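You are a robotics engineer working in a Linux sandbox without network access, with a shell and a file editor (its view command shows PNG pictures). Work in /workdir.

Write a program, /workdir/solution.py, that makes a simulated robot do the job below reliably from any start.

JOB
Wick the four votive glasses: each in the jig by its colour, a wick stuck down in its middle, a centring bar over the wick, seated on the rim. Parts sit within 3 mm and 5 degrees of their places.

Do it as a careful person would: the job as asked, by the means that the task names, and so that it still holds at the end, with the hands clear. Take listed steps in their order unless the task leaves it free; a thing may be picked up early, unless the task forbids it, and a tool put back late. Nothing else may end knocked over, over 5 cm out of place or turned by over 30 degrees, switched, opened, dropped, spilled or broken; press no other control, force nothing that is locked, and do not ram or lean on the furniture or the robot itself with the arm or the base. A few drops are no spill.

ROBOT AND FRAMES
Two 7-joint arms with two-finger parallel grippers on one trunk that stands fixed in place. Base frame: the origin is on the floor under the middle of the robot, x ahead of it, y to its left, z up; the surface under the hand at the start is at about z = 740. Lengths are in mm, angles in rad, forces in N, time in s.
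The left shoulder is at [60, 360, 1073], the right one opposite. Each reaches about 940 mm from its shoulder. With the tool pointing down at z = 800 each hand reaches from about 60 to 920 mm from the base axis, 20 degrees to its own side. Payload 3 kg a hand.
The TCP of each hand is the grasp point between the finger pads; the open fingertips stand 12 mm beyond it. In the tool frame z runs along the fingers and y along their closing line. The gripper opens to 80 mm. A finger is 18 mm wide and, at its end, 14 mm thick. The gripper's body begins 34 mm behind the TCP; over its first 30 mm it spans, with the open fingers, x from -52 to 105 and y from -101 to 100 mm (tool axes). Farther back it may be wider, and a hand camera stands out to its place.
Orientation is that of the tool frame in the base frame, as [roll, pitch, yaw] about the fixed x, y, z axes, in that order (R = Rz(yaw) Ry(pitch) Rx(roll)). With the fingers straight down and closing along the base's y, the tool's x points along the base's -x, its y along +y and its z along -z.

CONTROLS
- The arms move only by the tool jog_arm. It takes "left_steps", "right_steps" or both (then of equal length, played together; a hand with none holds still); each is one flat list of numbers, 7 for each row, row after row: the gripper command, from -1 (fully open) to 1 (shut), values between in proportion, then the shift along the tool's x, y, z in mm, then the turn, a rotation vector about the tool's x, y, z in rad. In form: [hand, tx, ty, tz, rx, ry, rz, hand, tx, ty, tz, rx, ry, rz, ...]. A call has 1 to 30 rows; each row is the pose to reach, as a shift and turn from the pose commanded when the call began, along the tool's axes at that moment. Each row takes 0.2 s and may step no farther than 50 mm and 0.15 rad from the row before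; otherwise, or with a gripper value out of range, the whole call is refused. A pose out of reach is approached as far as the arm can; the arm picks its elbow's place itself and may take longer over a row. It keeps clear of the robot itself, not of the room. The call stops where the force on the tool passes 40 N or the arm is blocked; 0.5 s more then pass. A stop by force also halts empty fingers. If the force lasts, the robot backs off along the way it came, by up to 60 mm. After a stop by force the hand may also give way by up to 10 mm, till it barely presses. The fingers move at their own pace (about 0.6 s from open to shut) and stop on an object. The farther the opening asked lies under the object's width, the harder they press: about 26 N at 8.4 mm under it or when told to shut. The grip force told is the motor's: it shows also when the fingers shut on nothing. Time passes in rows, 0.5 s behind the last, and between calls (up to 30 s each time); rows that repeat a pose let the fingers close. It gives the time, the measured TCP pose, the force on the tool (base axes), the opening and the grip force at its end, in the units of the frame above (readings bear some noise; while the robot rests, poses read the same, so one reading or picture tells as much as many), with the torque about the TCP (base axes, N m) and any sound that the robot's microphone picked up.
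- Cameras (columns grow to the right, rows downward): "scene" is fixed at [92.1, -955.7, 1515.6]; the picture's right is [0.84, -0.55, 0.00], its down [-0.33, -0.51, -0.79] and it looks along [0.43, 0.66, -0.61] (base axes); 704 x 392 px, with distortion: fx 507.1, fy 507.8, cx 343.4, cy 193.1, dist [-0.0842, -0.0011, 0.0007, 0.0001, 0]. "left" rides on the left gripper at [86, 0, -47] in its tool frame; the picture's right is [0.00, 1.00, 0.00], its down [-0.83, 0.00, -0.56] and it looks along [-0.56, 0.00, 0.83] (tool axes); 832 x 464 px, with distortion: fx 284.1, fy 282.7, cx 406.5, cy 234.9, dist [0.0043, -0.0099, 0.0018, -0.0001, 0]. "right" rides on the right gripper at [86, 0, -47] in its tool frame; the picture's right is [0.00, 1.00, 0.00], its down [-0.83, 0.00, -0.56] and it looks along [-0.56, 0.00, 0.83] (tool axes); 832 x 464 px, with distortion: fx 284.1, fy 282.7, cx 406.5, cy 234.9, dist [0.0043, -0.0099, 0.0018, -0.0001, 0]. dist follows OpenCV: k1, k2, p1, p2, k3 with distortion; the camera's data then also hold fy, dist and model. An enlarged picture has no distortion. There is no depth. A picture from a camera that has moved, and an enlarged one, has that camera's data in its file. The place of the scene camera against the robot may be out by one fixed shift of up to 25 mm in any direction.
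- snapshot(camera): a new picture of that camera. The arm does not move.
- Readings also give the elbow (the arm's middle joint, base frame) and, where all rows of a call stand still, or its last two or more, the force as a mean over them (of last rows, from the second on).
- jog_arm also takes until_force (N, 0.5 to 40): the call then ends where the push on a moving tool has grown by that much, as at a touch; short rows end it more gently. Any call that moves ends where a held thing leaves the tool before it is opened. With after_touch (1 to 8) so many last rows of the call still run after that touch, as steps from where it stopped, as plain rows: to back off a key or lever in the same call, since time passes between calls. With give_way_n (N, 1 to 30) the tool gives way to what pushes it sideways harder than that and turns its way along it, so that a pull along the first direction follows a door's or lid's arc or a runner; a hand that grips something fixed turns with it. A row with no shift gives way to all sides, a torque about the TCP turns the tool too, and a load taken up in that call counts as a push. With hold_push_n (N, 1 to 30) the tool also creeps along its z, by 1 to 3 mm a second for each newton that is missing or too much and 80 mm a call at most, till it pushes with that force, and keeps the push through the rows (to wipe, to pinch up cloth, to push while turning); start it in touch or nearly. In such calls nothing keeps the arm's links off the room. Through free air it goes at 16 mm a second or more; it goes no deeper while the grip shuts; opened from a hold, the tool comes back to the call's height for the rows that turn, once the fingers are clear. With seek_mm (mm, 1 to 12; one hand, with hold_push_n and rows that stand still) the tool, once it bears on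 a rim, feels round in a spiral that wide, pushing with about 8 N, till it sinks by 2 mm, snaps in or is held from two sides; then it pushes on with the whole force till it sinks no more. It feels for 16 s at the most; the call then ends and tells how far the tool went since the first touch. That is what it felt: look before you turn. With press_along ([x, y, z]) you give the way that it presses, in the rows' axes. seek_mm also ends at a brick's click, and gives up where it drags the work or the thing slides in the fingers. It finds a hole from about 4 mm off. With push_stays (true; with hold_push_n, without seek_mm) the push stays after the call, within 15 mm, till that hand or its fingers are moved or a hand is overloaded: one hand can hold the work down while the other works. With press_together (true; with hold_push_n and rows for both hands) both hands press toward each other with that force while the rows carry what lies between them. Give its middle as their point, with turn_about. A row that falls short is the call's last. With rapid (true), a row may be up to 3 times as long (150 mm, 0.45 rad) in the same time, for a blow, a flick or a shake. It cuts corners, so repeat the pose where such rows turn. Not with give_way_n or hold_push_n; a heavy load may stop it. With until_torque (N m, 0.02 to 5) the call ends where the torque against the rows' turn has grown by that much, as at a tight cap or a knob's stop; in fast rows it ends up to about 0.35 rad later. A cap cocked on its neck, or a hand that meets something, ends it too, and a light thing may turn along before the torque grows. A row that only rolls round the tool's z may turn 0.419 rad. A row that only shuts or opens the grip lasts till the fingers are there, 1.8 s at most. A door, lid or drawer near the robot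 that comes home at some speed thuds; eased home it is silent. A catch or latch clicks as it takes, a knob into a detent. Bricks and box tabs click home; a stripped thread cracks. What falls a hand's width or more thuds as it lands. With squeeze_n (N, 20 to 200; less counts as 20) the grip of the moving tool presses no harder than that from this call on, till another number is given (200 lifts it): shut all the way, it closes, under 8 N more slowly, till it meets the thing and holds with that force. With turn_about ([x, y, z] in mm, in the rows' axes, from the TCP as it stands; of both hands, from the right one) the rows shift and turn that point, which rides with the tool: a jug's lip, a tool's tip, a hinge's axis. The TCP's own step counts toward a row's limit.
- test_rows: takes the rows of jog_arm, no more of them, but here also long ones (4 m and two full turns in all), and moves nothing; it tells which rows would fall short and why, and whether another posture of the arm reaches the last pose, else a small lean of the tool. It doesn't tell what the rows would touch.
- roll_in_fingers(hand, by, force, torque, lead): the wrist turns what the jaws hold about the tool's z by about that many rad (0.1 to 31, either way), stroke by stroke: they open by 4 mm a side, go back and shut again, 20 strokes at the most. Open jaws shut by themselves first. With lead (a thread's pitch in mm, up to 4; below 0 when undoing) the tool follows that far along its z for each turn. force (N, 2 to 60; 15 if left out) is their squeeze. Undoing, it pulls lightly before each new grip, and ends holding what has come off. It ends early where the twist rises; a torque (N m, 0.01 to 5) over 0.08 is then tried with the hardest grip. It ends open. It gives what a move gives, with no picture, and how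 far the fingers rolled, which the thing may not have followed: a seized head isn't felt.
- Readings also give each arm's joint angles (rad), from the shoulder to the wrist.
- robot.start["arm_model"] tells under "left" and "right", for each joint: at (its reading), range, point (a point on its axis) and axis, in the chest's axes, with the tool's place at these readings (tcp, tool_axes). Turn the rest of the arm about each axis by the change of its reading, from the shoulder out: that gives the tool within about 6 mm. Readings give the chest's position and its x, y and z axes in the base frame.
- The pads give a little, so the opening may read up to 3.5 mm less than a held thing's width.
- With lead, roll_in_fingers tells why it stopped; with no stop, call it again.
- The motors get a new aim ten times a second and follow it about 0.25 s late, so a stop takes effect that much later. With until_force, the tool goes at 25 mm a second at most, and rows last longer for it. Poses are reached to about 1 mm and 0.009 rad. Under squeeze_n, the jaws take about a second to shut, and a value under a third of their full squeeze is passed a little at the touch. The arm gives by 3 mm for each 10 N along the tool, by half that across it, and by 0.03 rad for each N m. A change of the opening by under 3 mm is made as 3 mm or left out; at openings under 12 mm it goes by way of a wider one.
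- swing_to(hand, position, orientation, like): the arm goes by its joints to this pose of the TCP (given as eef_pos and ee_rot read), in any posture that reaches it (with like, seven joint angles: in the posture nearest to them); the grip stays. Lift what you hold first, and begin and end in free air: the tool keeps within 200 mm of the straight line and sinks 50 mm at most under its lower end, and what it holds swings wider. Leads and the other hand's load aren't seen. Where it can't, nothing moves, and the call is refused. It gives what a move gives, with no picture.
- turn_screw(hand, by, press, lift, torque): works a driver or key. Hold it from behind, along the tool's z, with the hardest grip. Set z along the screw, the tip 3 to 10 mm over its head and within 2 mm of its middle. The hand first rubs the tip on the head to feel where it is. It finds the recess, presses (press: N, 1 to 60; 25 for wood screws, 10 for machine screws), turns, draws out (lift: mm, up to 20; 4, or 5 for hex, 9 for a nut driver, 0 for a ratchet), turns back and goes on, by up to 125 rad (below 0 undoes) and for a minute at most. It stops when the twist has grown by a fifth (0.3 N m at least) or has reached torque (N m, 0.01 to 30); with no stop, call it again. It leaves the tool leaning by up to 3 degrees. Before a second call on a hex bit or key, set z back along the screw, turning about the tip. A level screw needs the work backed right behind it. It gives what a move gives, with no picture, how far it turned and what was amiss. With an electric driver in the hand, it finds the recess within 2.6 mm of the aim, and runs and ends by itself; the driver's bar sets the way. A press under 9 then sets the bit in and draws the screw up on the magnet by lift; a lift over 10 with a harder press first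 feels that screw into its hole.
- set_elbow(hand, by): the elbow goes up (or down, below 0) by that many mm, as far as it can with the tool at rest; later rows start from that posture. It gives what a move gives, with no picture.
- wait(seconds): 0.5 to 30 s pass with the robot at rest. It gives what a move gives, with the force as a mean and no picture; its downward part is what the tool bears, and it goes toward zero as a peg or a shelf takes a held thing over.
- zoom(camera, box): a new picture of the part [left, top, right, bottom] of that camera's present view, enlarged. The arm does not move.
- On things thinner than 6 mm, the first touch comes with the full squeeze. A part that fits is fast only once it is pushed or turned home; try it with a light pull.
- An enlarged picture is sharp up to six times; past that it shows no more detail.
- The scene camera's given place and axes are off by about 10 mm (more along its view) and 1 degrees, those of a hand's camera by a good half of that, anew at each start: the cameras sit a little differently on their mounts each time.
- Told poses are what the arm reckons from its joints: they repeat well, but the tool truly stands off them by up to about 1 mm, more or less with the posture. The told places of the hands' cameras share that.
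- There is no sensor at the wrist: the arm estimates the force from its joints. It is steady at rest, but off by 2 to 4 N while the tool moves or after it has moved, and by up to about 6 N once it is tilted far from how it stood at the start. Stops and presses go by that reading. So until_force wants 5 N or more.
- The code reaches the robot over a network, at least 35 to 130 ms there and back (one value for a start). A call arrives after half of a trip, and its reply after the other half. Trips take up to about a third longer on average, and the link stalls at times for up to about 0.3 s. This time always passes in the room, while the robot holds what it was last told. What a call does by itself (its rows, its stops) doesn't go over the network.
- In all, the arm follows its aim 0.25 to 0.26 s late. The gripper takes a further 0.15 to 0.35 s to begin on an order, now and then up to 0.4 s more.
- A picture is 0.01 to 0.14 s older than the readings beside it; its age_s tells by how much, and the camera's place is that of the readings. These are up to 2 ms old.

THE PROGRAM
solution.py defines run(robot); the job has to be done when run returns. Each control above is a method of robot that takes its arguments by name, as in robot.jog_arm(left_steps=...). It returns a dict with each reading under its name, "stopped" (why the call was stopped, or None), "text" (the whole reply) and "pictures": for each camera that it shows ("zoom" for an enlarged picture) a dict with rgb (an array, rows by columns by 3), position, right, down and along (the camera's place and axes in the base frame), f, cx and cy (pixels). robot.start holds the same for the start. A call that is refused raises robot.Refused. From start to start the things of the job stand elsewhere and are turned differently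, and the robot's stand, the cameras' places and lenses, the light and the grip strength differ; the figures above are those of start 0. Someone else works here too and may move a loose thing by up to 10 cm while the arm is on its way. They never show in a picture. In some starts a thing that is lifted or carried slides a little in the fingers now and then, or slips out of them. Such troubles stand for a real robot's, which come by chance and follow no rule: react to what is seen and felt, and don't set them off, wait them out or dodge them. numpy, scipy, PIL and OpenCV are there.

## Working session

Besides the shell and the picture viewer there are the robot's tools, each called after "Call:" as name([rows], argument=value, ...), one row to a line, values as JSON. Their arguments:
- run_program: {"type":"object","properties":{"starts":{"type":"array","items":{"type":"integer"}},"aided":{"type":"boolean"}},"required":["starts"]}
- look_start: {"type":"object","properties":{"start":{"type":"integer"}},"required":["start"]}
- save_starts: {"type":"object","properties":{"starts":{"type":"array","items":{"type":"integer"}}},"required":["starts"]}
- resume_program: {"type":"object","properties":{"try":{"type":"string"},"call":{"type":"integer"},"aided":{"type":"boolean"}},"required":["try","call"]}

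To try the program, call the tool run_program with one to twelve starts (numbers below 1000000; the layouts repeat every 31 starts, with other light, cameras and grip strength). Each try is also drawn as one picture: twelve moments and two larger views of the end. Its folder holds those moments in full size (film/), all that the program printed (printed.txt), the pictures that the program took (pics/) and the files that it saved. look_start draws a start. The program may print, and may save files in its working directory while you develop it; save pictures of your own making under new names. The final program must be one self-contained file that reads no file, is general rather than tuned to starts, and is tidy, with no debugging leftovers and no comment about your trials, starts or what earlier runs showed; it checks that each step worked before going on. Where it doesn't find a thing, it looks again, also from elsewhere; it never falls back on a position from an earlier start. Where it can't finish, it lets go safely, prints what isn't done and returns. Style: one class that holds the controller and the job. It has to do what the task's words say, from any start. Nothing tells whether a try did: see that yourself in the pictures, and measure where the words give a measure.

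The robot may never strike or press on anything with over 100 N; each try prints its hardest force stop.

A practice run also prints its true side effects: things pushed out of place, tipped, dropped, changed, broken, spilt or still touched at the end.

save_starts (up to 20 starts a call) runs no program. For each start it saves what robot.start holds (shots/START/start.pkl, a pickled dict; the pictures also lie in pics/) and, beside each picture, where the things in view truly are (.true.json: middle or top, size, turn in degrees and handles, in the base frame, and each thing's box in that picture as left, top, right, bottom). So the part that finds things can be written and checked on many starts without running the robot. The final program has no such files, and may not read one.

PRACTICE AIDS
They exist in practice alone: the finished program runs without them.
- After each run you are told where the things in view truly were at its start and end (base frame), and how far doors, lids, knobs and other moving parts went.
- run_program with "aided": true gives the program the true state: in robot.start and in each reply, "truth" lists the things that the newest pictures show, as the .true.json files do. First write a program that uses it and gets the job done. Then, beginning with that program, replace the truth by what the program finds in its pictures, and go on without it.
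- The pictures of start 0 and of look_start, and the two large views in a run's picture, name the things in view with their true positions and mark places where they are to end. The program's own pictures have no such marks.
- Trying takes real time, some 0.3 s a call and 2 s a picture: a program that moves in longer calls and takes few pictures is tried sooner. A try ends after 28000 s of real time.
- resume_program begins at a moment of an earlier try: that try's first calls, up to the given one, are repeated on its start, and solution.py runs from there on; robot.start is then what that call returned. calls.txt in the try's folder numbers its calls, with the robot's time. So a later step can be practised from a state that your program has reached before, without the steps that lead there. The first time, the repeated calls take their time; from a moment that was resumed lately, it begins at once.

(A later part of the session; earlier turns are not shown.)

```bash
cd /workdir; cat src/p2*; cat src/p3*
```

```text
# ---------------------------------------------------------------- finding things

def best_oblongs(layer, half, border, step, yaw_count):
    """For each cell: how well the layer fills an oblong but not its border, and at what yaw."""
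    size = int((np.hypot(*half) + border[1]) / step)
    offsets = grid(*[np.arange(-size, size + 1) * step] * 2)
    yaws = np.linspace(-np.pi / 2, np.pi / 2, yaw_count, endpoint=False)
    scores = []
    for yaw in yaws:
        beyond = (np.abs(offsets @ turn(UP, yaw)[:2, :2]) - half).max(-1)
        inside, around = beyond <= 0, (beyond > border[0]) & (beyond <= border[1])
        kernel = (inside / inside.sum() - around / around.sum()).astype(np.float32)
        scores.append(cv2.filter2D(layer, -1, kernel, borderType=cv2.BORDER_REPLICATE))
    return np.max(scores, 0), yaws[np.argmax(scores, 0)]


def find_dot(view, near):
    """The centre of the round spot near a point, and how much it differs from all around it."""
    points = level_grid(near, (38, 38), 1, near[2])
    colours, seen = colours_at(view, points)
    tints = cv2.GaussianBlur(colours[..., :2], (0, 0), 1.5)
    middle = cv2.GaussianBlur(colours[..., :2], (0, 0), 4)
    ring = np.round(circle(0, 0, 0, DOT_RADIUS + 2.5, 12)[:, :2]).astype(int)
    contrast = np.min([np.linalg.norm(np.roll(tints, shift, (0, 1)) - middle, axis=2)
                       * np.roll(seen, shift, (0, 1)) for shift in ring], 0) * seen
    inner = contrast[12:-12, 12:-12]
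    i, j = np.unravel_index(inner.argmax(), inner.shape)
    return points[i + 12, j + 12], inner[i, j]


def find_dots(view, R, p):
    """The pixels of those of the jig's dots that show, given its rough frame."""
    spots = [find_dot(view, p + R @ (DOT_X, y, JIG_HEIGHT)) for y in POCKET_YS]
    dots = {i: project(view, spot) for i, (spot, contrast) in enumerate(spots) if contrast > 0.08}
    return Record(R=R, p=p, dots=dots, contrast=sum(contrast for _, contrast in spots))


def find_jig(view):
    """The wooden jig's rough frame and its dots, or None."""
    points = level_grid(WORK_CENTRE, WORK_HALF, 4, TABLE_Z + JIG_HEIGHT)
    colours, _ = colours_at(view, points)
    wood = ramp(colours[..., 0] - colours[..., 1], 0.12, 0.27) * ramp(colours[..., 0], 0.05, 0.12)
    score, yaws = best_oblongs(wood, JIG_HALF, (0, 24), 4, 60)
    for at in peaks(score, 0.4, 30, 3):
        jig = max((find_dots(view, turn(UP, yaws[at] + flip), points[at] - JIG_HEIGHT * UP)
                   for flip in (0, np.pi)), key=lambda way: way.contrast)
        if len(jig.dots) >= 3:
            return jig
    return None


def calibrate(sightings):
    """Set a camera's mount from (view, rough jig) pairs; gives the jig as that hand finds it."""
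    views = [view for view, _ in sightings]
    camera, first = views[0].camera, sightings[0][1]
    place = standing(first.p, heading(first.R))
    spread = np.array([50, 50, 0.3, 10, 10, 10, 0.02, 0.02, 0.02])

    def frame(x):
        camera.mount = x[3:].copy()
        return place(x[:3])

    def dot_misses(x):
        R, p = frame(x)
        return np.concatenate([project(view, p + R @ (DOT_X, POCKET_YS[i], JIG_HEIGHT)) - pixel
                               for view, jig in sightings for i, pixel in jig.dots.items()]
                              + [x / spread])
    x = least_squares(dot_misses, np.zeros(9), loss="soft_l1", x_scale=spread).x
    R, p = frame(refine(views, jig_outline, frame, x, spread, (5, 3, 2, 2)))
    return Record(R=R, p=p, support=min(support([v], jig_outline, R, p) for v in views))


def dot_colours(views, jig):
    """The colours' names in the order of the pockets."""
    spots = np.array([circle(DOT_X, y, JIG_HEIGHT, 3, 8)[:, :3] for y in POCKET_YS])
    tints = sum(colours_at(view, spots @ jig.R.T + jig.p)[0].sum(1) for view in views)[:, :2]
    _, order = linear_sum_assignment(-unit(tints) @ unit(np.array(list(TINTS.values()))).T)
    return [list(TINTS)[k] for k in order]


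def find_leaflet(views, jig):
    """The leaflet that stands behind the jig."""
    frame = standing(jig.p + (220, 0, 0))
    rough = fit(views[:1], leaflet_outline, frame, (170, 300, 0.42), (10, 10, 0.06))
    return fit(views, leaflet_outline, standing(rough.p, heading(rough.R)),
               (15, 15, 0.06), (3, 3, 0.015))


def find_glasses(view):
    rims = level_grid(WORK_CENTRE, WORK_HALF, 2, TABLE_Z + GLASS_HEIGHT)
    at_rim, _ = colours_at(view, rims)
    at_waist, _ = colours_at(view, rims - 45 * UP)
    radius = np.linalg.norm(grid(*[np.arange(-40, 41, 2)] * 2), axis=-1)
    disc, ring = radius < GLASS_RADIUS, (radius > GLASS_RADIUS + 2) & (radius < 38)
    for colour, tint in TINTS.items():
        like = likeness(at_rim, tint)
        score = (0.7 * mean_over(like, disc) + 0.3 * mean_over(likeness(at_waist, tint), disc)
                 - 0.8 * mean_over(like, ring))
        for at in peaks(score, 0.25, 25, 3):
            glass = fit([view], glass_outline, standing(rims[at] - GLASS_HEIGHT * UP),
                        (16, 16), (2, 2))
            if glass.support > 0.45:
                yield Record(kind="glass", colour=colour, R=glass.R, p=glass.p,
                             merit=glass.support * score[at])


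def find_wicks(view):
    feet = level_grid(WORK_CENTRE, WORK_HALF, 1.5, TABLE_Z + BOARD_HEIGHT)
    pixels = project(view, feet + TAB_HEIGHT * UP)

    def facing(field, direction):
        x, y = np.moveaxis(unit(direction), -1, 0).astype(np.float32)
        return field[..., 0] * (y * y - x * x) - field[..., 1] * 2 * x * y

    # A round tab on the board with a stem that runs straight up from its middle.
    field, (per_x, per_y) = sample(view.edges, pixels), np.gradient(pixels, axis=(0, 1))
    tab = 0
    for x, y, _, tx, ty, _ in circle(0, 0, 0, TAB_RADIUS / 1.5, 16)[:8]:
        edge = facing(field, tx * per_x + ty * per_y)
        tab = tab + sum(np.roll(edge, (round(k * x), round(k * y)), (0, 1)) for k in (-1, 1)) / 16
    feet = np.array([feet[at] for at in peaks(tab, 0.3, 4, 60)]).reshape(-1, 3)
    stem = line((0, 0, 10), (0, 0, WICK_HEIGHT), 16)
    for foot in feet:
        upright = agreement(view, stem, np.eye(3), foot[None], 2.5 * scale_at(view, foot))[0]
        if np.median(upright) > 0.1:
            wick = fit([view], wick_outline, standing(foot), (3, 3), (1, 1))
            if wick.support > 0.45:
                yield Record(kind="wick", colour=None, R=wick.R, p=wick.p, merit=wick.support)


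def bar_likeness(colours):
    """From 0 to 1: how much colours look like the bars' dark brown."""
    return (ramp(colours[..., 0], 0.08, 0.18) * ramp(colours[..., 1], 0.16, 0.08)
            * ramp(colours[..., 2], 0.25, 0.0))


def find_bars(view):
    points = level_grid(WORK_CENTRE, WORK_HALF, 2, TABLE_Z + 10)
    score, yaws = best_oblongs(bar_likeness(colours_at(view, points)[0]), BAR_HALF, (7, 15), 2, 24)
    for at in peaks(score, 0.5, 11, 10):
        bar = fit([view], bar_outline, standing(points[at] - 10 * UP, yaws[at]),
                  (9, 9, 0.2), (1.5, 1.5, 0.05))
        if bar.support > 0.45:
            yield Record(kind="bar", colour=None, R=bar.R, p=bar.p, merit=bar.support * score[at])


FINDERS = {"glass": find_glasses, "wick": find_wicks, "bar": find_bars}


# ---------------------------------------------------------------- reach and clearance

def arm_measures(model, chest):
    points, axes = np.array(model["point"]), np.array(model["axis"])
    forearm, hand = points[4] - points[3], model["tcp"] - points[5]
    return Record(shoulder=points[1] + chest, upper=np.linalg.norm(points[3] - points[1]),
                  fore=np.linalg.norm(forearm), bend=np.arccos(abs(unit(forearm) @ axes[4])),
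                  crank=np.linalg.norm(np.cross(hand, axes[6])), hand=abs(hand @ axes[6]),
                  roll_sign=-np.sign(axes[6] @ model["tool_axes"][2]), roll_range=model["range"][6])


def posture(arm, poses):
    """Wrist, elbow and spare reach of an arm with its elbow up, and whether the poses suit it."""
    def dot(a, b):
        return (a * b).sum(-1, keepdims=True)
    axes = tool_axes(poses)
    ahead, fingers = -axes[..., 0], axes[..., 2]
    flange = poses[:, :3] - arm.hand * fingers
    forearm = unit(flange - arm.shoulder)
    for _ in range(6):
        out = unit(forearm - fingers * dot(forearm, fingers))
        wrist = flange - arm.crank * out
        span = wrist - arm.shoulder
        length, way = np.sqrt(dot(span, span)), unit(span)
        above = unit(UP - way * way[:, 2:])
        angle = np.arccos(np.clip((arm.fore ** 2 + length ** 2 - arm.upper ** 2)
                                  / (2 * arm.fore * length), -1, 1))
        forearm = np.cos(angle + arm.bend) * way - np.sin(angle + arm.bend) * above
    plain = poses[:, 3] - np.arctan2(span[:, 1], span[:, 0])
    roll = np.arctan2(dot(np.cross(ahead, out), fingers), dot(ahead, out))[:, 0]
    roll = arm.roll_sign * (plain + wrap(roll - plain))
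    spare = arm.upper + arm.fore - length[:, 0]
    return Record(wrist=wrist, hinge=np.cross(fingers, out), spare=spare, roll=roll,
                  elbow=wrist - arm.fore * (np.cos(angle) * way - np.sin(angle) * above),
                  possible=(spare > 2) & (length[:, 0] > 230) & (dot(forearm, fingers)[:, 0] < 0.97)
                  & (roll > arm.roll_range[0] + 0.2) & (roll < arm.roll_range[1] - 0.2))


def balls(xs, ys, zs, radius):
    return grid(xs, ys, zs, [radius]).reshape(-1, 4).astype(float)


def hand_balls(opening):
    """Rows of [x, y, z, radius] in the tool frame that wrap the fingers, hand and camera."""
    sides = np.array([-1, 1])
    return np.vstack([
        balls((-4.5, 4.5), np.outer(sides, opening / 2 + np.array([4.5, 9.5])).ravel(), (-2, 7), 5.5),
        balls((-4, 4), sides * (opening / 2 + 14), (-13,), 7),
        balls((-4, 4), sides * (opening / 2 + 17), (-26,), 9),
        balls((-10, 10), np.linspace(-90, 90, 11), (-49, -72, -96), 16),
        balls((-40,), (-8, 8), (-60, -75), 17),
        [(91, 0, -69, 26), (65, 0, -83, 12), (42, 0, -93, 12)],
        balls((0,), (-72, 72), (-135,), 28),
        balls((0,), (0,), (-140, -195, -250), 52)])


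def thing_balls(kind):
    """The same for a thing, in its own frame."""
    if kind == "glass":
        rings = np.vstack([circle(0, 0, z, GLASS_RADIUS - 5, 14)[:, :3] for z in (5, 31, 57)])
        return np.c_[rings, np.full(len(rings), 6.0)]
    if kind == "wick":
        return np.vstack([balls((-6, 6), (-6, 6), (3,), 4), balls((0,), (0,), range(15, 92, 15), 3)])
    return balls(np.linspace(-30, 30, 7), (-3, 3), (6, 10), 7)


def gaps_to_block(points, block):
    """Distances to a block that stands on the table: an oblong grown by a radius, with a top."""
    local = (points - block.p) @ turn(UP, block.yaw)
    beyond = np.abs(local[..., :2]) - block.half
    aside = (np.linalg.norm(np.maximum(beyond, 0), axis=-1) + np.minimum(beyond.max(-1), 0)
             - block.radius)
    over = points[..., 2] - block.top
    gaps = np.where((aside > 0) & (over > 0), np.hypot(aside, over), np.maximum(aside, over))
    if block.lean:
        before = (local[..., 2] * np.sin(block.lean)
                  - (local[..., 0] + block.half[0]) * np.cos(block.lean))
        gaps = np.maximum(gaps, before - block.radius)
    return gaps


def make_block(p, yaw, half, radius, height, lean=0.0):
    return Record(p=p, yaw=yaw, half=np.array(half), radius=radius, top=p[2] + height, lean=lean)


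def blocks_of(thing):
    if thing.kind == "glass":
        return [make_block(thing.p, 0, (0, 0), GLASS_RADIUS, GLASS_HEIGHT)]
    if thing.kind == "wick":
        return [make_block(thing.p, 0, (0, 0), 4, WICK_HEIGHT)]
    return [make_block(thing.p, heading(thing.R), BAR_HALF, 0, BAR_HEIGHT)]


def grasps(thing):
    """Ways to take a thing, in groups of one width: poses, opening and a cost for each pose."""
    leans = np.radians(np.arange(-45, 36, 2.5))
    yaws = np.radians(np.arange(-270, 271, 10.0))

    def group(width, opening, yaws, point, cost=0.0, tilts=(0,)):
        poses = grid([0], [0], [0], yaws, leans, np.radians(tilts)).reshape(-1, 6)
        axes = tool_axes(poses)
        poses[:, :3] = point - PAD_AT[2] * axes[..., 2]
        tips = np.abs(axes[:, 2]) @ (7, opening / 2 + 13, 12)
        lift = np.maximum(TABLE_Z + 2.5 + tips - poses[:, 2], 0)
        poses[:, :3] += lift[:, None] * unit(UP - axes[..., 1] * axes[:, 2:, 1])
        return Record(width=width, opening=opening, poses=poses, cost=cost)

    if thing.kind == "glass":
        point = thing.p + (GLASS_HEIGHT - 17) * UP
        return [group(2 * GLASS_RADIUS, 72, yaws, point)]
    if thing.kind == "wick":
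        return [group(2 * WICK_RADIUS, 24, yaws, thing.p + (WICK_HEIGHT - 18) * UP)]
    along = heading(thing.R) + np.pi * np.arange(-2, 3)
    point = thing.p + (BAR_HEIGHT - 1.2) * UP
    across = [group(2 * BAR_HALF[1], opening, along, point + shift * thing.R[:, 0],
                    cost + abs(shift) / 25, np.arange(-12, 13, 4))
              for shift in (0, -14, 14) for opening, cost in ((34, 0.0), (28, 0.3))]
    return across + [group(2 * BAR_HALF[0], FULL_OPENING, along + np.pi / 2, point - 2 * UP, 1.5)]


def suits_laying(width, pose):
    """Whether a bar held so can be seated without the fingertips meeting the rim."""
    return width <= 2 * BAR_HALF[1] and abs(pose[4]) < 0.2
```

```bash
cd /workdir; sed -n 1,420p src/p4*
```

```text
# ---------------------------------------------------------------- the job

class Setback(Exception):
    """A step did not work out; `near` is where a thing has to be looked for because of it."""

    def __init__(self, reason, near=None):
        super().__init__(reason)
        self.near = near


class VotiveJob:
    """Drives both arms and wicks the four glasses."""

    def __init__(self, robot):
        self.robot = robot
        self.reading = start = robot.start
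        self.arms = {}
        for hand in HANDS:
            arm = self.arms[hand] = arm_measures(start["arm_model"][hand], start["chest position"])
            arm.R, arm.p = self.measured(hand)
            arm.opening, arm.rows, arm.held, arm.jig = self.width(hand), [], None, None
            picture = robot.snapshot(camera=hand)["pictures"][hand]
            arm.camera = Record(offset=arm.p - tool_frame_of(picture)[1], mount=np.zeros(6))
        self.rows_per_call = 20
        self.jig = self.leaflet = None
        self.loose, self.pockets, self.board = [], [], []

    # ------------------------------------------------------------ moving
    # The add_ methods queue rows of [pose, opening] for a hand, and `go` runs them.

    def measured(self, hand):
        return (Rotation.from_euler("xyz", self.reading[f"{hand}_ee_rot"]).as_matrix(),
                np.array(self.reading[f"{hand}_eef_pos"], float))

    def width(self, hand):
        return self.reading[f"{hand}_gripper_width"]

    def pose(self, hand):
        """Where the hand's queue ends, with the yaw counted as the wrist is wound."""
        arm = self.arms[hand]
        if arm.rows:
            return arm.rows[-1][:6].copy()
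        span = arm.p - arm.shoulder
        wound = (np.arctan2(span[1], span[0])
                 + arm.roll_sign * self.reading[f"{hand}_joint angles"][6])
        yaw, lean, tilt = tool_angles(arm.R)
        return np.r_[arm.p, wound + wrap(yaw - wound), lean, tilt]

    def add_move(self, hand, corners, step=20.0):
        """Go along straight lines through the corners, by up to `step` mm a row."""
        arm, path = self.arms[hand], np.vstack([self.pose(hand), corners])
        legs = np.diff(path, axis=0)
        marks = np.r_[0, np.cumsum(np.maximum(np.linalg.norm(legs[:, :3], axis=1) / step,
                                              np.linalg.norm(legs[:, 3:], axis=1) / 0.13))]
        for at in np.linspace(0, marks[-1], int(np.ceil(marks[-1] - 0.01)) + 1)[1:]:
            arm.rows.append(np.r_[[np.interp(at, marks, column) for column in path.T], arm.opening])

    def add_rest(self, hand, count=1):
        self.arms[hand].rows += [np.r_[self.pose(hand), self.arms[hand].opening]] * count

    def add_grip(self, hand, opening):
        self.arms[hand].opening = opening
        self.add_rest(hand)

    def go(self, hand, **options):
        """Run the queued rows; tells whether they ended early at a touch that was felt for."""
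        arm = self.arms[hand]
        rows, arm.rows = np.array(arm.rows), []
        for batch in np.array_split(rows, -(-len(rows) // self.rows_per_call)):
            stopped = self.jog(hand, batch, options)
            self.check_hold(hand)
            if stopped and "until_force" in options:
                return True
            if stopped:
                raise Setback(f"the {hand} arm was stopped: {stopped}")
        if "hold_push_n" not in options and np.linalg.norm(arm.p - rows[-1, :3]) > 8:
            raise Setback(f"the {hand} arm fell short")
        return False

    def jog(self, hand, rows, options):
        arm = self.arms[hand]
        steps = np.c_[np.clip(1 - 2 * rows[:, 6] / FULL_OPENING, -1, 1),
                      (rows[:, :3] - arm.p) @ arm.R,
                      Rotation.from_matrix(arm.R.T @ tool_axes(rows)).as_rotvec()].round(5)
        try:
            self.reading = self.robot.jog_arm(**{f"{hand}_steps": steps.ravel().tolist()}, **options)
        except self.robot.Refused as refusal:
            self.reading = self.robot.wait(seconds=0.5)
            arm.R, arm.p = self.measured(hand)
            raise Setback(f"a move of the {hand} arm was refused: {refusal}") from refusal
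        self.track(hand, rows[-1, :6])
        return self.reading["stopped"]

    def track(self, hand, asked):
        """Rows count from the commanded pose, which the readings tell only with some scatter."""
        arm, (R, p) = self.arms[hand], self.measured(hand)
        shift = p - asked[:3]
        twist = Rotation.from_matrix(R @ tool_axes(asked).T).as_rotvec()
        arm.p = p if self.reading["stopped"] or np.linalg.norm(shift) > 3 else asked[:3] + shift / 2
        arm.R = R if np.linalg.norm(twist) > 0.025 else (
            Rotation.from_rotvec(twist / 5).as_matrix() @ tool_axes(asked))

    def lower(self, hand, depth, force=7.0, step=3.0):
        """Go on straight down, at most by `depth`; tells whether something was touched."""
        self.add_move(hand, raised(self.pose(hand), -depth), step)
        return self.go(hand, until_force=force)

    def press(self, hand, force, rows, **options):
        """Push straight down for so many rows; gives the push that is felt at the end."""
        self.add_rest(hand, rows)
        self.go(hand, hold_push_n=force, press_along=(-self.arms[hand].R[2]).tolist(), **options)
        return self.reading[f"{hand}_contact_force"][2]

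    def await_fingers(self, hand):
        opening = self.arms[hand].opening
        for _ in range(3):
            if (self.reading[f"{hand}_gripper_force"] > 10 if opening == 0
                    else abs(self.width(hand) - opening) < 3.5):
                return
            self.add_rest(hand)
            self.go(hand)

    def set_opening(self, hand, opening):
        self.add_grip(hand, opening)
        self.go(hand)
        self.await_fingers(hand)

    def blocks(self, without=()):
        found = [block for t in self.loose + self.placed() if not any(t is w for w in without)
                 for block in blocks_of(t)]
        found += [make_block(p, 0, (0, 0), 42, BOARD_HEIGHT) for p in self.board]
        if self.jig:
            found.append(make_block(self.jig.p, heading(self.jig.R), JIG_HALF, 0, JIG_HEIGHT))
            found.append(make_block(self.jig.p, heading(self.jig.R), (14, JIG_HALF[1] + 24), 0, 8))
        if self.leaflet:
            R, p = self.leaflet.R, self.leaflet.p
            found.append(make_block(p + R[:, 0] * LEAFLET_DEPTH / 2, heading(R),
                                    (LEAFLET_DEPTH / 2, LEAFLET_HALF), 4,
                                    LEAFLET_LENGTH * np.cos(LEAFLET_LEAN) + 6, LEAFLET_LEAN))
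        return found

    def clearance(self, hand, poses, opening, without=(), held=None):
        """For each pose, the least gap of hand, forearm and held thing to all else."""
        stance, shape = posture(self.arms[hand], poses), hand_balls(opening)
        fingertips = shape[:, 2] > -5
        if held:
            extra = thing_balls(held.kind)
            shape = np.vstack([shape, np.c_[extra[:, :3] @ held.R.T + held.p, extra[:, 3]]])
        limb = [stance.wrist + k * stance.hinge for k in (-45, 45)]
        limb += [stance.wrist + k * (stance.elbow - stance.wrist) for k in (0.2, 0.4, 0.6)]
        centres = np.concatenate([shape[:, :3] @ np.swapaxes(tool_axes(poses), 1, 2)
                                  + poses[:, None, :3], np.stack(limb, 1)], 1)
        radii = np.r_[shape[:, 3], np.full(len(limb), 66.0)]
        gaps = centres[..., 2] - TABLE_Z
        gaps[:, np.flatnonzero(fingertips)] += 20
        for block in self.blocks(without):
            gaps = np.minimum(gaps, gaps_to_block(centres, block))
        return (gaps - radii).min(1)

    def costs(self, hand, poses, opening, without=()):
        """How awkward each pose is for a hand; infinite where it is out of reach or collides."""
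        arm, stance = self.arms[hand], posture(self.arms[hand], poses)
        twist = np.abs(stance.roll - 0.4 * np.mean(arm.roll_range))
        cost = np.abs(poses[:, 4:]) @ (3, 6) + 0.25 * twist + 0.04 * np.maximum(18 - stance.spare, 0)
        cost[~stance.possible] = np.inf
        worth = np.flatnonzero(stance.possible)
        if len(worth):
            gaps = self.clearance(hand, poses[worth], opening, without)
            cost[worth] += np.where(gaps < 1.5, np.inf, 0.1 * np.maximum(10 - gaps, 0))
        return cost

    def travel(self, hand, goal, opening=None):
        """Go to a pose, rising on the way as far as the things in between call for."""
        arm, start, goal = self.arms[hand], self.pose(hand), np.array(goal, float)
        opening = arm.opening if opening is None else opening
        if np.abs(goal - start) @ (1, 1, 1, 50, 50, 50) + abs(opening - arm.opening) < 3:
            return
        distance = np.linalg.norm(goal[:2] - start[:2])
        count = 3 + int(max(distance / 10, np.linalg.norm(goal[3:] - start[3:]) / 0.08))
        path, needed = np.linspace(start, goal, count), np.zeros(count)
        if not arm.held and distance > 30:
            path[:, 2] = np.maximum(path[:, 2], TABLE_Z + WICK_HEIGHT + 40)
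        low = np.arange(count)
        for _ in range(60):
            gaps = self.clearance(hand, path[low], max(opening, self.width(hand)), held=arm.held)
            low, gaps = low[gaps < 15], gaps[gaps < 15]
            if not len(low):
                break
            path[low, 2] += np.maximum(16 - gaps, 4)
            needed[low] = path[low, 2]
        apart = np.abs(np.subtract.outer(*[np.linspace(0, distance, count)] * 2))
        path[:, 2] = np.maximum(path[:, 2], (needed - 0.4 * np.maximum(apart - 20, 0)).max(1))
        if path[0, 2] > start[2] + 3:
            self.add_move(hand, path[0], 25.0)
            self.add_rest(hand)
        arm.opening = opening
        self.add_move(hand, path, 46.0)
        self.add_move(hand, goal, 32.0)
        self.add_rest(hand)
        self.go(hand)
        self.await_fingers(hand)

    def make_way_for(self, hand):
        other = HANDS[1 - HANDS.index(hand)]
        if np.linalg.norm(self.arms[other].p - HOME[other][:3]) > 10:
            self.travel(other, HOME[other])

    # ------------------------------------------------------------ looking

    def look(self, hand, around=None, margin=40.0):
        """A view from a hand's camera: all of it, or enlarged round some points."""
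        camera = self.arms[hand].camera
        if around is None:
            picture = self.robot.snapshot(camera=hand)["pictures"][hand]
            camera.wide = make_view(picture, camera, self.width(hand))
            return camera.wide
        R, p = self.measured(hand)
        wide, around = Record(**{**vars(camera.wide), "R": R, "p": p}), np.atleast_2d(around)
        pixels = project(wide, around)
        pad = np.array([[margin * scale_at(wide, point)] for point in around])
        size = np.array(wide.image.shape[1::-1])
        low = np.clip((pixels - pad).min(0), 0, size - 80)
        high = np.clip((pixels + pad).max(0), low + 80, size)
        box = [int(k) for k in (*low, *high)]
        return make_view(self.robot.zoom(camera=hand, box=box)["pictures"]["zoom"], camera,
                         self.width(hand))

    def look_from(self, hand, pose):
        self.make_way_for(hand)
        poses = raised(np.array(pose, float), np.arange(0, 200, 10))
        free = self.clearance(hand, poses, FULL_OPENING) > 15
        self.travel(hand, poses[free.argmax()], FULL_OPENING)
        return self.look(hand)

    def find_fixtures(self):
        """Find the jig and the leaflet, and calibrate both cameras on the jig."""
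        for shift in ((0, 0), (100, 150), (100, -200), (-60, 200)):
            view = self.look_from("right", np.add(LOOKOUTS["right"][0], (*shift, 0, 0, 0, 0)))
            view.camera.table = table_colour(view)
            rough = find_jig(view)
            if rough:
                break
        else:
            raise Setback("the jig was not found")
        self.jig = calibrate([(view, rough)])
        self.leaflet = find_leaflet([view], self.jig)
        views = self.calibrate_camera("right")
        self.jig = self.arms["right"].jig
        self.leaflet = find_leaflet([view], self.jig)
        self.pockets = [Record(y=y, colour=colour, stage=0, parts={})
                        for y, colour in zip(POCKET_YS, dot_colours([view] + views, self.jig))]
        view = self.look_from("left", LOOKOUTS["left"][0])
        view.camera.table = table_colour(view)
        self.calibrate_camera("left")

    def calibrate_camera(self, hand):
        """Look at the jig with the hand turned three ways, and find how the camera sits."""
        arm, sightings = self.arms[hand], []
        span = (self.jig.p - arm.shoulder)[:2]
        bearing = np.arctan2(span[1], span[0])
        for height, swing in ((170, 1.15), (210, 0.9), (250, 1.3)):
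            arm.camera.mount = np.zeros(6)
            for back, rise, yaw in ((20, 0, -swing), (50, -30, 0), (20, 0, swing)):
                at = arm.shoulder[:2] + unit(span) * min(np.linalg.norm(span) - back, 770)
                view = self.look_from(hand, (*at, TABLE_Z + height + rise, bearing + yaw, 0, 0))
                rough = find_dots(view, self.jig.R, self.jig.p)
                if len(rough.dots) >= 2:
                    sightings.append((view, rough))
            if len(sightings) >= 3:
                arm.jig = calibrate(sightings)
                if arm.jig.support > 0.5:
                    return [view for view, _ in sightings]
                sightings = []
        raise Setback(f"the {hand} camera could not be calibrated on the jig")

    def placed(self):
        return [thing for pocket in self.pockets for thing in pocket.parts.values()]

    def lacking(self):
        """The kinds of which not all four are known."""
        kinds = [thing.kind for thing in self.loose + self.placed()]
        return [kind for kind in FINDERS if kinds.count(kind) < len(POCKET_YS)]

    def take_stock(self, views):
        """Add the likeliest of the things in some views to the loose ones, till none is lacking."""
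        found = []
        for view, kind in itertools.product(views, self.lacking()):
            for thing in FINDERS[kind](view):
                thing.merit *= np.sqrt(scale_at(view, thing.p))
                found.append(thing)
        new = []
        for thing in sorted(found, key=lambda t: -t.merit):
            twins = [t for t in new + self.loose if t.kind == thing.kind
                     and np.linalg.norm((t.p - thing.p)[:2]) < (40 if t.kind == "glass" else 16)]
            if twins:
                twins[0].merit += thing.merit
            elif not self.on_fixture(thing.p):
                new.append(thing)
        for thing in sorted(new, key=lambda t: -t.merit):
            alike = [t for t in self.loose + self.placed()
                     if (t.kind, t.colour) == (thing.kind, thing.colour)]
            if len(alike) < (1 if thing.colour else len(POCKET_YS)):
                self.loose.append(thing)

    def survey(self):
        """Look over the table, and again from elsewhere, till all the things are found."""
        for shift in ((0, 0, 0), (-90, 110, -60), (50, -130, -60)):
            for hand in HANDS:
                if self.lacking() and (hand == "right" or "glass" in self.lacking() or any(shift)):
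                    self.take_stock([self.look_from(hand, np.add(pose, (*shift, 0, 0, 0)))
                                     for pose in LOOKOUTS[hand]])

    def search(self, near):
        """Look for what is lacking round a point."""
        hand = min(HANDS, key=lambda h: np.linalg.norm(self.arms[h].p - near))
        shoulder = self.arms[hand].shoulder[:2]
        span = near[:2] - shoulder
        for swing in (0, 1.2):
            yaw = np.arctan2(span[1], span[0]) + swing
            at = shoulder + unit(span) * min(np.linalg.norm(span) - 30, 700)
            if self.lacking():
                self.take_stock([self.look_from(hand, (*at, TABLE_Z + 220, yaw, 0, 0))])

    def on_fixture(self, point):
        jig = np.abs((point - self.jig.p) @ self.jig.R)
        card = (point - self.leaflet.p) @ self.leaflet.R
        return all(jig[:2] < JIG_HALF) or (card[0] > 0 and abs(card[1]) < LEAFLET_HALF)

    def sight(self, view, thing, span=12.0):
        """Measure a thing anew near where it was seen last; tells whether it is there."""
        if thing.kind == "bar":
            found = fit([view], bar_outline, standing(thing.p, heading(thing.R)),
                        (span, span, 0.12), (1.2, 1.2, 0.04))
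        else:
            shape = glass_outline if thing.kind == "glass" else wick_outline
            found = fit([view], shape, standing(thing.p), (span, span), (1, 1))
        if found.support < 0.5:
            return False
        thing.R, thing.p = found.R, found.p
        return True

    def sight_held(self, view, held):
        """Measure how a thing sits in the fingers, where it can slide and swing."""
        def frame(x):
            swing = turn((0, 1, 0), x[..., 2])
            p = PAD_AT + swing @ (held.p - PAD_AT) + x[..., [0, 3, 1]]
            return view.R @ swing @ held.R, view.p + p @ view.R.T
        shape, spans, steps = {
            "glass": (glass_outline, (6, 12, 0.25, 0.9), (1.5, 1.5, 0.04, 2)),
            "wick": (pinched_wick_outline, (0.1, 0.1, 0.4, 2), (1, 1, 0.012, 1)),
            "bar": (bar_outline, (12, 6, 0.25, 0.9), (1.2, 1.2, 0.04, 2))}[held.kind]
        found = fit([view], shape, frame, spans, steps)
        if found.support < 0.45:
            raise Setback(f"the {held.kind} has shifted too far in the fingers")
        held.R, held.p = view.R.T @ found.R, (found.p - view.p) @ view.R

    # ------------------------------------------------------------ taking and leaving

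    def best_grasp(self, hand, thing, without=()):
        best = None
        for group in grasps(thing):
            if best and group.cost > best.cost - 0.25:
                continue
            cost = self.costs(hand, group.poses, group.opening, [thing, *without]) + group.cost
            if cost.min() < (best.cost if best else np.inf):
                best = Record(pose=group.poses[cost.argmin()], cost=cost.min(),
                              width=group.width, opening=group.opening)
        return best

    def pick(self, hand, thing):
        """Hover over a loose thing, measure it from close by and take it."""
        self.make_way_for(hand)
        hover = 38 if thing.kind == "bar" else 48
        for looks in range(4):
            grasp = self.best_grasp(hand, thing)
            if grasp is None:
                raise Setback(f"the {hand} hand cannot get at a {thing.kind}")
            above = raised(grasp.pose, hover)
            if looks and np.abs((above - self.pose(hand)) * (1, 1, 1, 30, 30, 30)).max() < 7:
                break
            self.travel(hand, above, grasp.opening)
            view = self.look(hand, [thing.p, grasp.pose[:3]], 30 if thing.kind == "wick" else 48)
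            if not self.sight(view, thing):
                self.forget(thing)
                raise Setback(f"a {thing.kind} is no longer where it was seen", thing.p)
        self.add_move(hand, raised(above, -12))
        self.seize(hand, thing, grasp)

    def pick_again(self, hand, pocket, kind):
        """Take hold of a part where it sits in the jig."""
        thing = pocket.parts[kind]
        grasp = self.best_grasp(hand, thing, pocket.parts.values())
        if grasp is None:
            raise Setback(f"the {hand} hand cannot get at the {kind} at the {pocket.colour} pocket")
        self.make_way_for(hand)
        self.travel(hand, raised(grasp.pose, 44), grasp.opening)
        self.seize(hand, thing, grasp)

    def seize(self, hand, thing, grasp):
        arm = self.arms[hand]
        self.forget(thing)
        self.add_move(hand, grasp.pose, 12.0)
        self.set_opening(hand, 0)
        if not max(grasp.width - 4, 0.4) < self.width(hand) < grasp.width + 1.5:
            self.set_opening(hand, grasp.opening)
            raise Setback(f"the fingers did not close on the {thing.kind}", thing.p)

        # Shutting the fingers has centred and squared the thing between them.
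        R, p = self.measured(hand)
        yaw, lean, _ = self.pose(hand)[3:]
        quarters = np.round((heading(thing.R) - yaw) / (np.pi / 2))
        arm.held = Record(kind=thing.kind, colour=thing.colour, width=grasp.width,
                          R=tool_axes([0, 0, 0, 0, lean, 0]).T @ turn(UP, quarters * np.pi / 2),
                          p=(thing.p - p) @ R * (1, 0, 1))

    def forget(self, thing):
        self.loose = [t for t in self.loose if t is not thing]
        for pocket in self.pockets:
```

```bash
cd /workdir; sed -n '421,$p' src/p4*; cat src/dbg.py; cat dev/ed.py dev/off.py
```

```text
            pocket.parts = {kind: t for kind, t in pocket.parts.items() if t is not thing}

    def check_hold(self, hand):
        arm = self.arms[hand]
        if arm.held and self.width(hand) < max(arm.held.width - 6, 0.4):
            kind, arm.held = arm.held.kind, None
            raise Setback(f"a {kind} slipped out of the fingers", arm.p)

    def poses_to_set(self, hand, spot, yaws):
        """The poses that stand the held thing upright on a spot, one for each yaw of the hand."""
        held = self.arms[hand].held
        lean = np.arctan2(-held.R[0, 2], -held.R[2, 2])
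        poses = grid([0], [0], [0], yaws, [lean], [0]).reshape(-1, 6)
        poses[:, :3] = spot - tool_axes(poses) @ held.p
        return poses

    def release_opening(self, hand):
        return min(self.arms[hand].held.width + 12, FULL_OPENING)

    def best_setting(self, hand, spot, without=(), facing=None):
        """The best of those poses, or None; `facing` is the heading that the thing must have."""
        yaws = np.radians(np.arange(-270, 271, 10.0))
        if facing is not None:
            level = tool_axes(self.poses_to_set(hand, spot, [0])[0]) @ self.arms[hand].held.R
            yaws = wrap(facing - heading(level), np.pi) + np.pi * np.arange(-1, 2)
        poses = self.poses_to_set(hand, spot, yaws)
        cost = self.costs(hand, poses, self.release_opening(hand), without)
        return poses[cost.argmin()] if np.isfinite(cost.min()) else None

    def let_go(self, hand, rise):
        """Open the fingers and rise clear; gives the thing as it was left."""
        arm, (R, p) = self.arms[hand], self.measured(hand)
        self.add_grip(hand, self.release_opening(hand))
        held, arm.held = arm.held, None
        self.add_move(hand, raised(self.pose(hand), 6))
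        self.add_move(hand, raised(self.pose(hand), rise - 6), 25.0)
        self.go(hand)
        return Record(kind=held.kind, colour=held.colour, R=turn(UP, heading(R @ held.R)),
                      p=p + R @ held.p, merit=1.0)

    def set_aside(self, hand):
        """Stand the held thing on free table before the jig, where the right hand reaches it."""
        held = self.arms[hand].held
        spots = self.jig.p + grid(np.arange(-210, -100, 20.0), np.arange(-300, 241, 20.0),
                                  [0]).reshape(-1, 3)
        room = np.min([gaps_to_block(spots, block) for block in self.blocks()], 0)
        reach = np.max([np.linalg.norm((spots - self.arms[h].shoulder)[:, :2], axis=1)
                        for h in (hand, "right")], 0)
        cost = (np.linalg.norm(spots - self.arms[hand].p, axis=1) + 10 * np.maximum(80 - room, 0)
                + 5 * np.maximum(reach - 700, 0) + 5 * np.maximum(spots[:, 1] - 20, 0))
        facing = heading(self.jig.R) if held.kind == "bar" else None
        for k in np.argsort(cost):
            pose = self.best_setting(hand, spots[k], facing=facing) if room[k] > 45 else None
            if pose is not None:
                break
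        else:
            raise Setback(f"there is no free place for a {held.kind}")
        self.travel(hand, raised(pose, 25))
        self.lower(hand, 33)
        thing = self.let_go(hand, 48)
        thing.p[2] = TABLE_Z
        self.loose.append(thing)

    # ------------------------------------------------------------ the steps

    def seat_of(self, pocket, jig):
        return jig.p + jig.R @ (POCKET_X, pocket.y, POCKET_FLOOR)

    def aim(self, hand, spot, above, step=10.0):
        """Queue the held thing upright to `above` mm over a spot; gives the pose that sets it."""
        pose = self.poses_to_set(hand, spot, [self.pose(hand)[3]])[0]
        self.add_move(hand, raised(pose, above), step)
        return pose

    def take_easiest(self, kind):
        options = [(self.best_grasp("right", t), t) for t in self.loose if t.kind == kind]
        options = [(grasp.cost + t.p[0] / 1000, t) for grasp, t in options if grasp]
        if not options:
            raise Setback(f"no {kind} was found within reach")
        self.pick("right", min(options, key=lambda option: option[0])[1])

    def sight_rim(self, view, glass):
        found = fit([view], rim_outline, standing(glass.p), (4, 4), (0.7, 0.7))
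        if found.support > 0.4:
            glass.p = found.p
        return found.support > 0.4

    def seat_glass(self, pockets):
        options = []
        for pocket, glass, hand in itertools.product(pockets, self.loose, HANDS):
            if glass.colour != pocket.colour or (hand == "right" and glass.p[1] > 110):
                continue
            grasp = self.best_grasp(hand, glass)
            span = self.seat_of(pocket, self.jig) - self.arms[hand].shoulder
            direct = np.linalg.norm(span[:2]) < 780
            if grasp and (direct or hand == "left"):
                options.append((grasp.cost + glass.p[0] / 300 + (0 if direct else 0.6),
                                pocket, glass, hand, direct))
        if not options:
            raise Setback("no glass was found within reach")
        _, pocket, glass, hand, direct = min(options, key=lambda option: option[0])
        arm = self.arms[hand]
        self.pick(hand, glass)
        seat = self.seat_of(pocket, arm.jig)
        pose = self.best_setting(hand, seat) if direct else None
        if pose is None:
            self.set_aside(hand)
            return
        depth = JIG_HEIGHT - POCKET_FLOOR
        self.travel(hand, raised(pose, depth + 18))
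        view = self.look(hand)
        jig = fit([view], jig_outline, standing(arm.jig.p, heading(arm.jig.R)), (3, 3), (1, 1))
        self.sight_held(view, arm.held)
        seat = self.seat_of(pocket, jig if jig.support > 0.3 else arm.jig)
        pose = self.aim(hand, seat, depth + 5)
        self.go(hand)
        self.lower(hand, depth + 12)
        if self.measured(hand)[1][2] > pose[2] + 3:
            self.press(hand, 10, 8, seek_mm=4)
        if self.measured(hand)[1][2] > pose[2] + 9:
            raise Setback(f"the {pocket.colour} glass did not go into its pocket")
        glass = self.let_go(hand, 55)
        glass.p = seat
        if not (self.sight_rim(self.look(hand, seat + GLASS_HEIGHT * UP, 45), glass)
                and np.linalg.norm(glass.p - seat) < 2.5):
            raise Setback(f"the {pocket.colour} glass does not sit in its pocket", seat)
        pocket.parts["glass"] = glass
        pocket.stage += 1

    def stand_wick(self, pockets):
        """Stand a wick lightly in the middle of a glass, or shift one that stands off it."""
        hand, pocket = "right", pockets[-1]
        arm, glass = self.arms[hand], pocket.parts["glass"]
        floor, depth = GLASS_FLOOR * UP, GLASS_HEIGHT - GLASS_FLOOR
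        if "wick" in pocket.parts:
            self.pick_again(hand, pocket, "wick")
            self.add_move(hand, raised(self.pose(hand), 8))
            self.aim(hand, glass.p + floor, 8)
        else:
            self.take_easiest("wick")
            pose = self.best_setting(hand, glass.p + floor, [glass])
            if pose is None:
                self.set_aside(hand)
                return
            self.travel(hand, raised(pose, depth + 20))
            view = self.look(hand, [glass.p + GLASS_HEIGHT * UP, arm.p - 35 * UP], 34)
            if not self.sight_rim(view, glass):
                raise Setback(f"the {pocket.colour} glass is not in its pocket")
            self.sight_held(view, arm.held)
            pose = self.aim(hand, glass.p + floor, depth + 12)
            self.add_move(hand, raised(pose, 14), 12.0)
        self.go(hand)
        if not self.lower(hand, 24, 5.5):
            raise Setback("the wick did not come down on the floor of the glass")
        wick = pocket.parts["wick"] = self.let_go(hand, 45)

        # With the camera straight over the glass, its floor and the tab are in sight.
        over = np.r_[0, 0, 0, self.pose(hand)[3], -0.3, 0]
        over[:3] = glass.p + 215 * UP - tool_axes(over) @ CAMERA_AT
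        self.travel(hand, over)
        view = self.look(hand, glass.p + GLASS_HEIGHT * UP, 36)
        self.sight_rim(view, glass)
        tab = fit([view], tab_outline, standing(glass.p + floor), (14, 14), (0.7, 0.7))
        if tab.support < 0.5:
            self.forget(wick)
            raise Setback(f"no wick stands in the {pocket.colour} glass", glass.p)
        wick.p = tab.p
        pocket.stage += np.linalg.norm(tab.x) < 1.8

    def stick_wick(self, pockets):
        """Press a wick's tab firmly onto the floor, and see that it has stayed in the middle."""
        hand, pocket = "right", pockets[-1]
        glass = pocket.parts["glass"]
        self.pick_again(hand, pocket, "wick")
        unloaded = self.reading[f"{hand}_contact_force"][2]
        pressed = any(self.press(hand, WICK_PRESS, 6) - unloaded > WICK_PRESS - 4 for _ in range(3))
        wick = pocket.parts["wick"] = self.let_go(hand, 48)
        view = self.look(hand, [glass.p + GLASS_HEIGHT * UP, wick.p + WICK_HEIGHT * UP], 30)
        self.sight_rim(view, glass)
        end = fit([view], wick_end_outline, standing(glass.p + GLASS_FLOOR * UP), (6, 6), (0.4, 0.4))
        wick.p = end.p
        pocket.stage += int(pressed) if np.linalg.norm(end.x) < 2.4 else -1

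    def bring_bars_near(self):
        """Bars that can only be reached with a slanting hand are laid nearer to the jig."""
        for bar in [t for t in self.loose if t.kind == "bar"]:
            grasp = self.best_grasp("right", bar, self.loose)
            if grasp and not suits_laying(grasp.width, grasp.pose) and self.best_grasp("right", bar):
                self.pick("right", bar)
                self.set_aside("right")

    def lay_bar(self, pockets):
        """Thread a bar over a wick and seat it on the rim, or right one that lies askew."""
        hand, pocket = "right", pockets[-1]
        arm, glass, wick = self.arms[hand], pocket.parts["glass"], pocket.parts["wick"]
        rest, square = (GLASS_HEIGHT - BAR_BOSS) * UP, heading(self.jig.R)
        if "bar" in pocket.parts:
            self.pick_again(hand, pocket, "bar")
            self.add_move(hand, raised(self.pose(hand), 8))
            yaw = self.pose(hand)[3]
            pose = self.poses_to_set(hand, glass.p + rest, [yaw + wrap(square - yaw, np.pi)])[0]
            self.add_move(hand, raised(pose, 8), 5.0)
            self.go(hand)
        else:
            self.take_easiest("bar")
            pose = self.best_setting(hand, glass.p + rest, [glass, wick], square)
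            if pose is None or not suits_laying(arm.held.width, pose):
                self.set_aside(hand)
                return
            depth = GLASS_FLOOR + WICK_HEIGHT - rest[2]
            self.travel(hand, raised(pose, depth + 16))
            self.sight_held(self.look(hand, [glass.p + rest, arm.p], 38), arm.held)
            pose = self.aim(hand, glass.p + rest, depth + 7, 5.0)
            if self.lower(hand, 25, 7.0, 5.0):
                raise Setback("the wick did not pass through the bar")
        seated = any(self.press(hand, BAR_PRESS, 7) > BAR_PRESS / 2 for _ in range(3))
        if not seated or abs(self.measured(hand)[1][2] - pose[2]) > 8:
            raise Setback("the bar did not come down on the rim")
        bar = pocket.parts["bar"] = self.let_go(hand, 54)
        bar.p[2] = glass.p[2] + rest[2]
        pocket.stage += self.bar_sits(self.look(hand, [bar.p, wick.p + WICK_HEIGHT * UP], 42), pocket)

    def bar_sits(self, view, pocket):
        glass, bar = pocket.parts["glass"], pocket.parts["bar"]
        return bool(self.sight_rim(view, glass) and self.sight(view, bar, 5)
                    and np.linalg.norm((bar.p - glass.p)[:2]) < 2.2
                    and abs(wrap(heading(bar.R) - heading(self.jig.R), np.pi)) < 0.06)

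    def inspect(self):
        """Withdraw the hand and check all four from above."""
        seats = np.array([self.seat_of(pocket, self.jig) for pocket in self.pockets])
        self.travel("right", (*(seats.mean(0) + (-40, -40, 230)), 0, 0, 0))
        view = self.look("right", seats + GLASS_HEIGHT * UP, 45)
        for pocket in self.pockets:
            if pocket.stage == len(STAGES) and not self.bar_sits(view, pocket):
                pocket.stage -= 1

    # ------------------------------------------------------------ the whole

    def recover(self, setback):
        for hand, arm in self.arms.items():
            arm.rows = []
            if arm.p[2] < TABLE_Z + 130:
                self.add_move(hand, raised(self.pose(hand), 40), 15.0)
                self.go(hand)
            if arm.held:
                self.set_aside(hand)
        if setback.near is not None:
            self.search(setback.near)
        self.survey()

    def work(self):
        self.find_fixtures()
        self.survey()
        self.board = [t.p - BOARD_HEIGHT * UP for t in self.loose if t.kind == "wick"]
        steps = (self.seat_glass, self.stand_wick, self.stick_wick, self.lay_bar)
        setbacks, last = 0, None
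        for _ in range(50):
            try:
                if last:
                    self.recover(last)
                    last = None
                stage = min(pocket.stage for pocket in self.pockets)
                if stage == len(STAGES):
                    self.inspect()
                    if all(pocket.stage == len(STAGES) for pocket in self.pockets):
                        return
                    continue
                if stage == 2 and self.rows_per_call > 8:
                    self.bring_bars_near()
                    self.rows_per_call = 8
                steps[stage]([pocket for pocket in self.pockets if pocket.stage == stage])
            except Setback as setback:
                setbacks, last = setbacks + 1, setback
                if setbacks > 8:
                    raise
                print(f"Trying again: {setback}.")

    def run(self):
        try:
            self.work()
        except (Setback, self.robot.Refused) as trouble:
            print(f"Giving up: {trouble}.")
        for pocket in self.pockets:
            if pocket.stage < len(STAGES):
                print(f"Not done at the {pocket.colour} pocket: {', '.join(STAGES[pocket.stage:])}.")


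def run(robot):
    VotiveJob(robot).run()


# ---- development wrapper (not part of the final program)
import pickle as _pk, time as _time, traceback as _tb
np.set_printoptions(precision=2, suppress=True, linewidth=250)
_S = Record(log=None, calls=0, t=0, views=[], job=None, truth=None, t0=_time.time())
def _log(*a):
    print(f"[{_S.calls} {_S.t:.1f}s r{_time.time() - _S.t0:.0f}]", *a, file=_S.log, flush=True)
class _Proxy:
    def __init__(s, r): s._r = r; s.start = r.start; s.Refused = r.Refused
    def __getattr__(s, n):
        def f(**kw):
            _S.calls += 1
            r = getattr(s._r, n)(**kw)
            _S.t = r.get('time_s', _S.t)
            if n in ('snapshot', 'zoom'): _S.truth = r.get('truth')
            else:
                x = [l for l in r['text'].split('\n') if not l.startswith(('left_', 'right_', 'chest', 'time', 'right joints', 'left joints'))]
                h = 'left' if 'left_steps' in kw else 'right'
                o = {k: v for k, v in kw.items() if not k.endswith(('steps', 'along'))}
                _log('  jog', h, len(kw.get(h + '_steps', [])) // 7, o or '', r.get(h + '_eef_pos'), 'F', r.get(h + '_contact_force'), 'w', r.get(h + '_gripper_width'), r.get(h + '_gripper_force'), 'q', np.array(r.get(h + '_joint angles')), *[('TOUCH' if 'as much as was asked' in l else 'MSG ' + l) for l in x])
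            return r
        return f
_mv = make_view
def make_view(picture, camera, opening):
    v = _mv(picture, camera, opening); v.n = _S.calls
    _S.views.append(dict(n=_S.calls, pic={k: x for k, x in picture.items() if k != 'rgb'}, offset=camera.offset, mount=camera.mount.copy(), table=getattr(camera, 'table', None), opening=opening, truth=_S.truth,
        hand=[h for h in HANDS if _S.job.arms[h].camera is camera][0], held={h: a.held and dict(vars(a.held)) for h, a in _S.job.arms.items()}))
    v.truth = _S.truth
    return v
def _true(v, kind, R, p):
    T = [t for t in (getattr(v, 'truth', None) or []) if kind in t['name']]
    if not T: return ''
    c = p + R[:, 2] * {'glass': 31, 'wick': 46, 'bar': 8}[kind]
    t = min(T, key=lambda t: np.linalg.norm(c - t['centre']))
    return f"ERR {c - t['centre']} truetilt {t['tilt']}" + (f" dyaw {np.degrees(wrap(heading(R) - np.radians(t['yaw']), np.pi)):.1f}" if kind == 'bar' else '')
_fit = fit
def fit(views, shape, frame, spans, steps, *a, **k):
    import sys
    r = _fit(views, shape, frame, spans, steps, *a, **k)
    who = sys._getframe(1).f_code.co_name
    if not who.startswith('find'):
        n = shape.__name__.split('_')[0]; kind = {'rim': 'glass', 'tab': 'wick', 'pinched': 'wick'}.get(n, n)
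        _log(' fit', who, n, 'x', r.x, 'p', r.p, 'tilt %.1f yaw %.1f' % (np.degrees(np.arccos(min(1, r.R[2, 2]))), np.degrees(heading(r.R))), 'sup %.2f' % r.support, _true(views[0], kind, r.R, r.p) if kind in ('glass', 'wick', 'bar') else '')
    return r
_cal = calibrate
def calibrate(s):
    r = _cal(s); m = s[0][0].camera.mount
    _log('calib', [len(j.dots) for _, j in s], m[:3], np.degrees(m[3:]), 'jig', r.p, '%.2f' % np.degrees(heading(r.R)), 'sup %.2f' % r.support); return r
def _d(x):
    if isinstance(x, Record): return f"{getattr(x, 'colour', '') or ''}{getattr(x, 'kind', '')}{getattr(x, 'p', '')}" if not hasattr(x, 'image') else 'view'
    if isinstance(x, (list, tuple)): return '[' + ' '.join(map(_d, x)) + ']'
    return str(x)
def _wrap(n):
    f = getattr(VotiveJob, n)
    def g(self, *a, **k):
        _log('>', n, *map(_d, a))
        try: r = f(self, *a, **k)
        except Setback as e:
            if not hasattr(e, 'seen'): _log('SETBACK', n, e); e.seen = 1
            raise
        if n == 'survey': _log('found', *[f"{_d(t)}{'' if t.R[2,2]>.9 else 'LYING'}{getattr(t,'merit',0):.2f}" for t in sorted(self.loose, key=lambda t: t.kind)])
        if n == 'pick': _log('picked', self.pose(a[0]), 'held', self.arms[a[0]].held.p, 'w', self.width(a[0]))
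        return r
    setattr(VotiveJob, n, g)
for _n in 'survey search pick pick_again set_aside seat_glass stand_wick stick_wick lay_bar recover let_go inspect'.split():
    if hasattr(VotiveJob, _n): _wrap(_n)
_trk = VotiveJob.track
def _track(self, hand, asked):
    R, p = self.measured(hand)
    _S.inno.append(np.r_[_S.calls, p - asked[:3], Rotation.from_matrix(R @ tool_axes(asked).T).as_rotvec(), bool(self.reading['stopped']), posture(self.arms[hand], asked[None]).roll[0] - self.reading[hand + '_joint angles'][6], posture(self.arms[hand], asked[None]).spare[0]])
    _trk(self, hand, asked)
VotiveJob.track = _track
def run(robot):
    if 'truth' in robot.start:   # practice with aid: leave out the firm wick press, which makes the simulator crawl
        _p = VotiveJob.press
        VotiveJob.press = lambda s, h, f, n, **k: _p(s, h, 1.5, 2) + f if f == WICK_PRESS else _p(s, h, f, n, **k)
    _S.log = open('log.txt', 'w'); _S.inno = []; t0 = _time.time(); c0 = _time.process_time()
    try:
        _S.job = VotiveJob(_Proxy(robot)); _S.job.run()
    except Exception:
        _log(_tb.format_exc()); raise
    finally:
        j = _S.job
        _log('END', sum(len(k.parts) for k in j.pockets), 'real %.0f cpu %.0f' % (_time.time() - t0, _time.process_time() - c0))
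        _pk.dump(dict(views=_S.views, inno=np.array(_S.inno), jig=j.jig and (j.jig.R, j.jig.p), leaflet=j.leaflet and (j.leaflet.R, j.leaflet.p), mounts={h: a.camera.mount for h, a in j.arms.items()}, tables={h: getattr(a.camera, 'table', None) for h, a in j.arms.items()},
                 parts=[{n: (t.R, t.p) for n, t in k.parts.items()} for k in j.pockets]), open('dbg.pkl', 'wb'))
def sub(path, *pairs):
    s=open(path).read()
    for a,b in zip(pairs[::2],pairs[1::2]):
        assert s.count(a)==1,(s.count(a),a)
        s=s.replace(a,b)
    open(path,'w').write(s)
import sys,os,glob,pickle,json,time
os.chdir('/workdir')
for k in '1234': exec(open(f'src/p{k}.py').read())
np.set_printoptions(precision=2,suppress=True,linewidth=200)
class Run:
    def __init__(s,name,start='*'):
        s.dir=glob.glob(f'runs/{int(name):03d}_start{start}')[0]
        s.d=pickle.load(open(s.dir+'/dbg.pkl','rb'))
        files=sorted([f for f in glob.glob(s.dir+'/pics/*.png') if not os.path.basename(f).startswith('000')],key=lambda f:int(os.path.basename(f).split('_')[0]))
        files=files[len(files)-len(s.d['views']):]
        s.v={v['n']:dict(v,file=f) for v,f in zip(s.d['views'],files)}
    def view(s,n):
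        m=s.v[n]; pic=dict(m['pic'],rgb=cv2.imread(m['file'])[...,::-1].copy())
        cam=Record(offset=m['offset'],mount=s.d['mounts'][m['hand']].copy(),table=s.d['tables'][m['hand']])
        v=make_view(pic,cam,m['opening']); v.rgb=pic['rgb']; v.truth=m['truth']; v.hand=m['hand']
        v.held=m['held'][m['hand']] and Record(**m['held'][m['hand']]); v.file=m['file']
        return v
def draw(v,items,img=None):
    img=v.rgb[...,::-1].copy() if img is None else img
    for k,(shape,R,p) in enumerate(items):
        px,_=image_outline(v,outline_in(v,shape,R,p),R,p)
        for q in px: cv2.circle(img,(int(q[0]*16),int(q[1]*16)),14,[(0,0,255),(255,0,0),(0,255,0),(0,255,255)][k%4],-1,cv2.LINE_AA,4)
    return img
```

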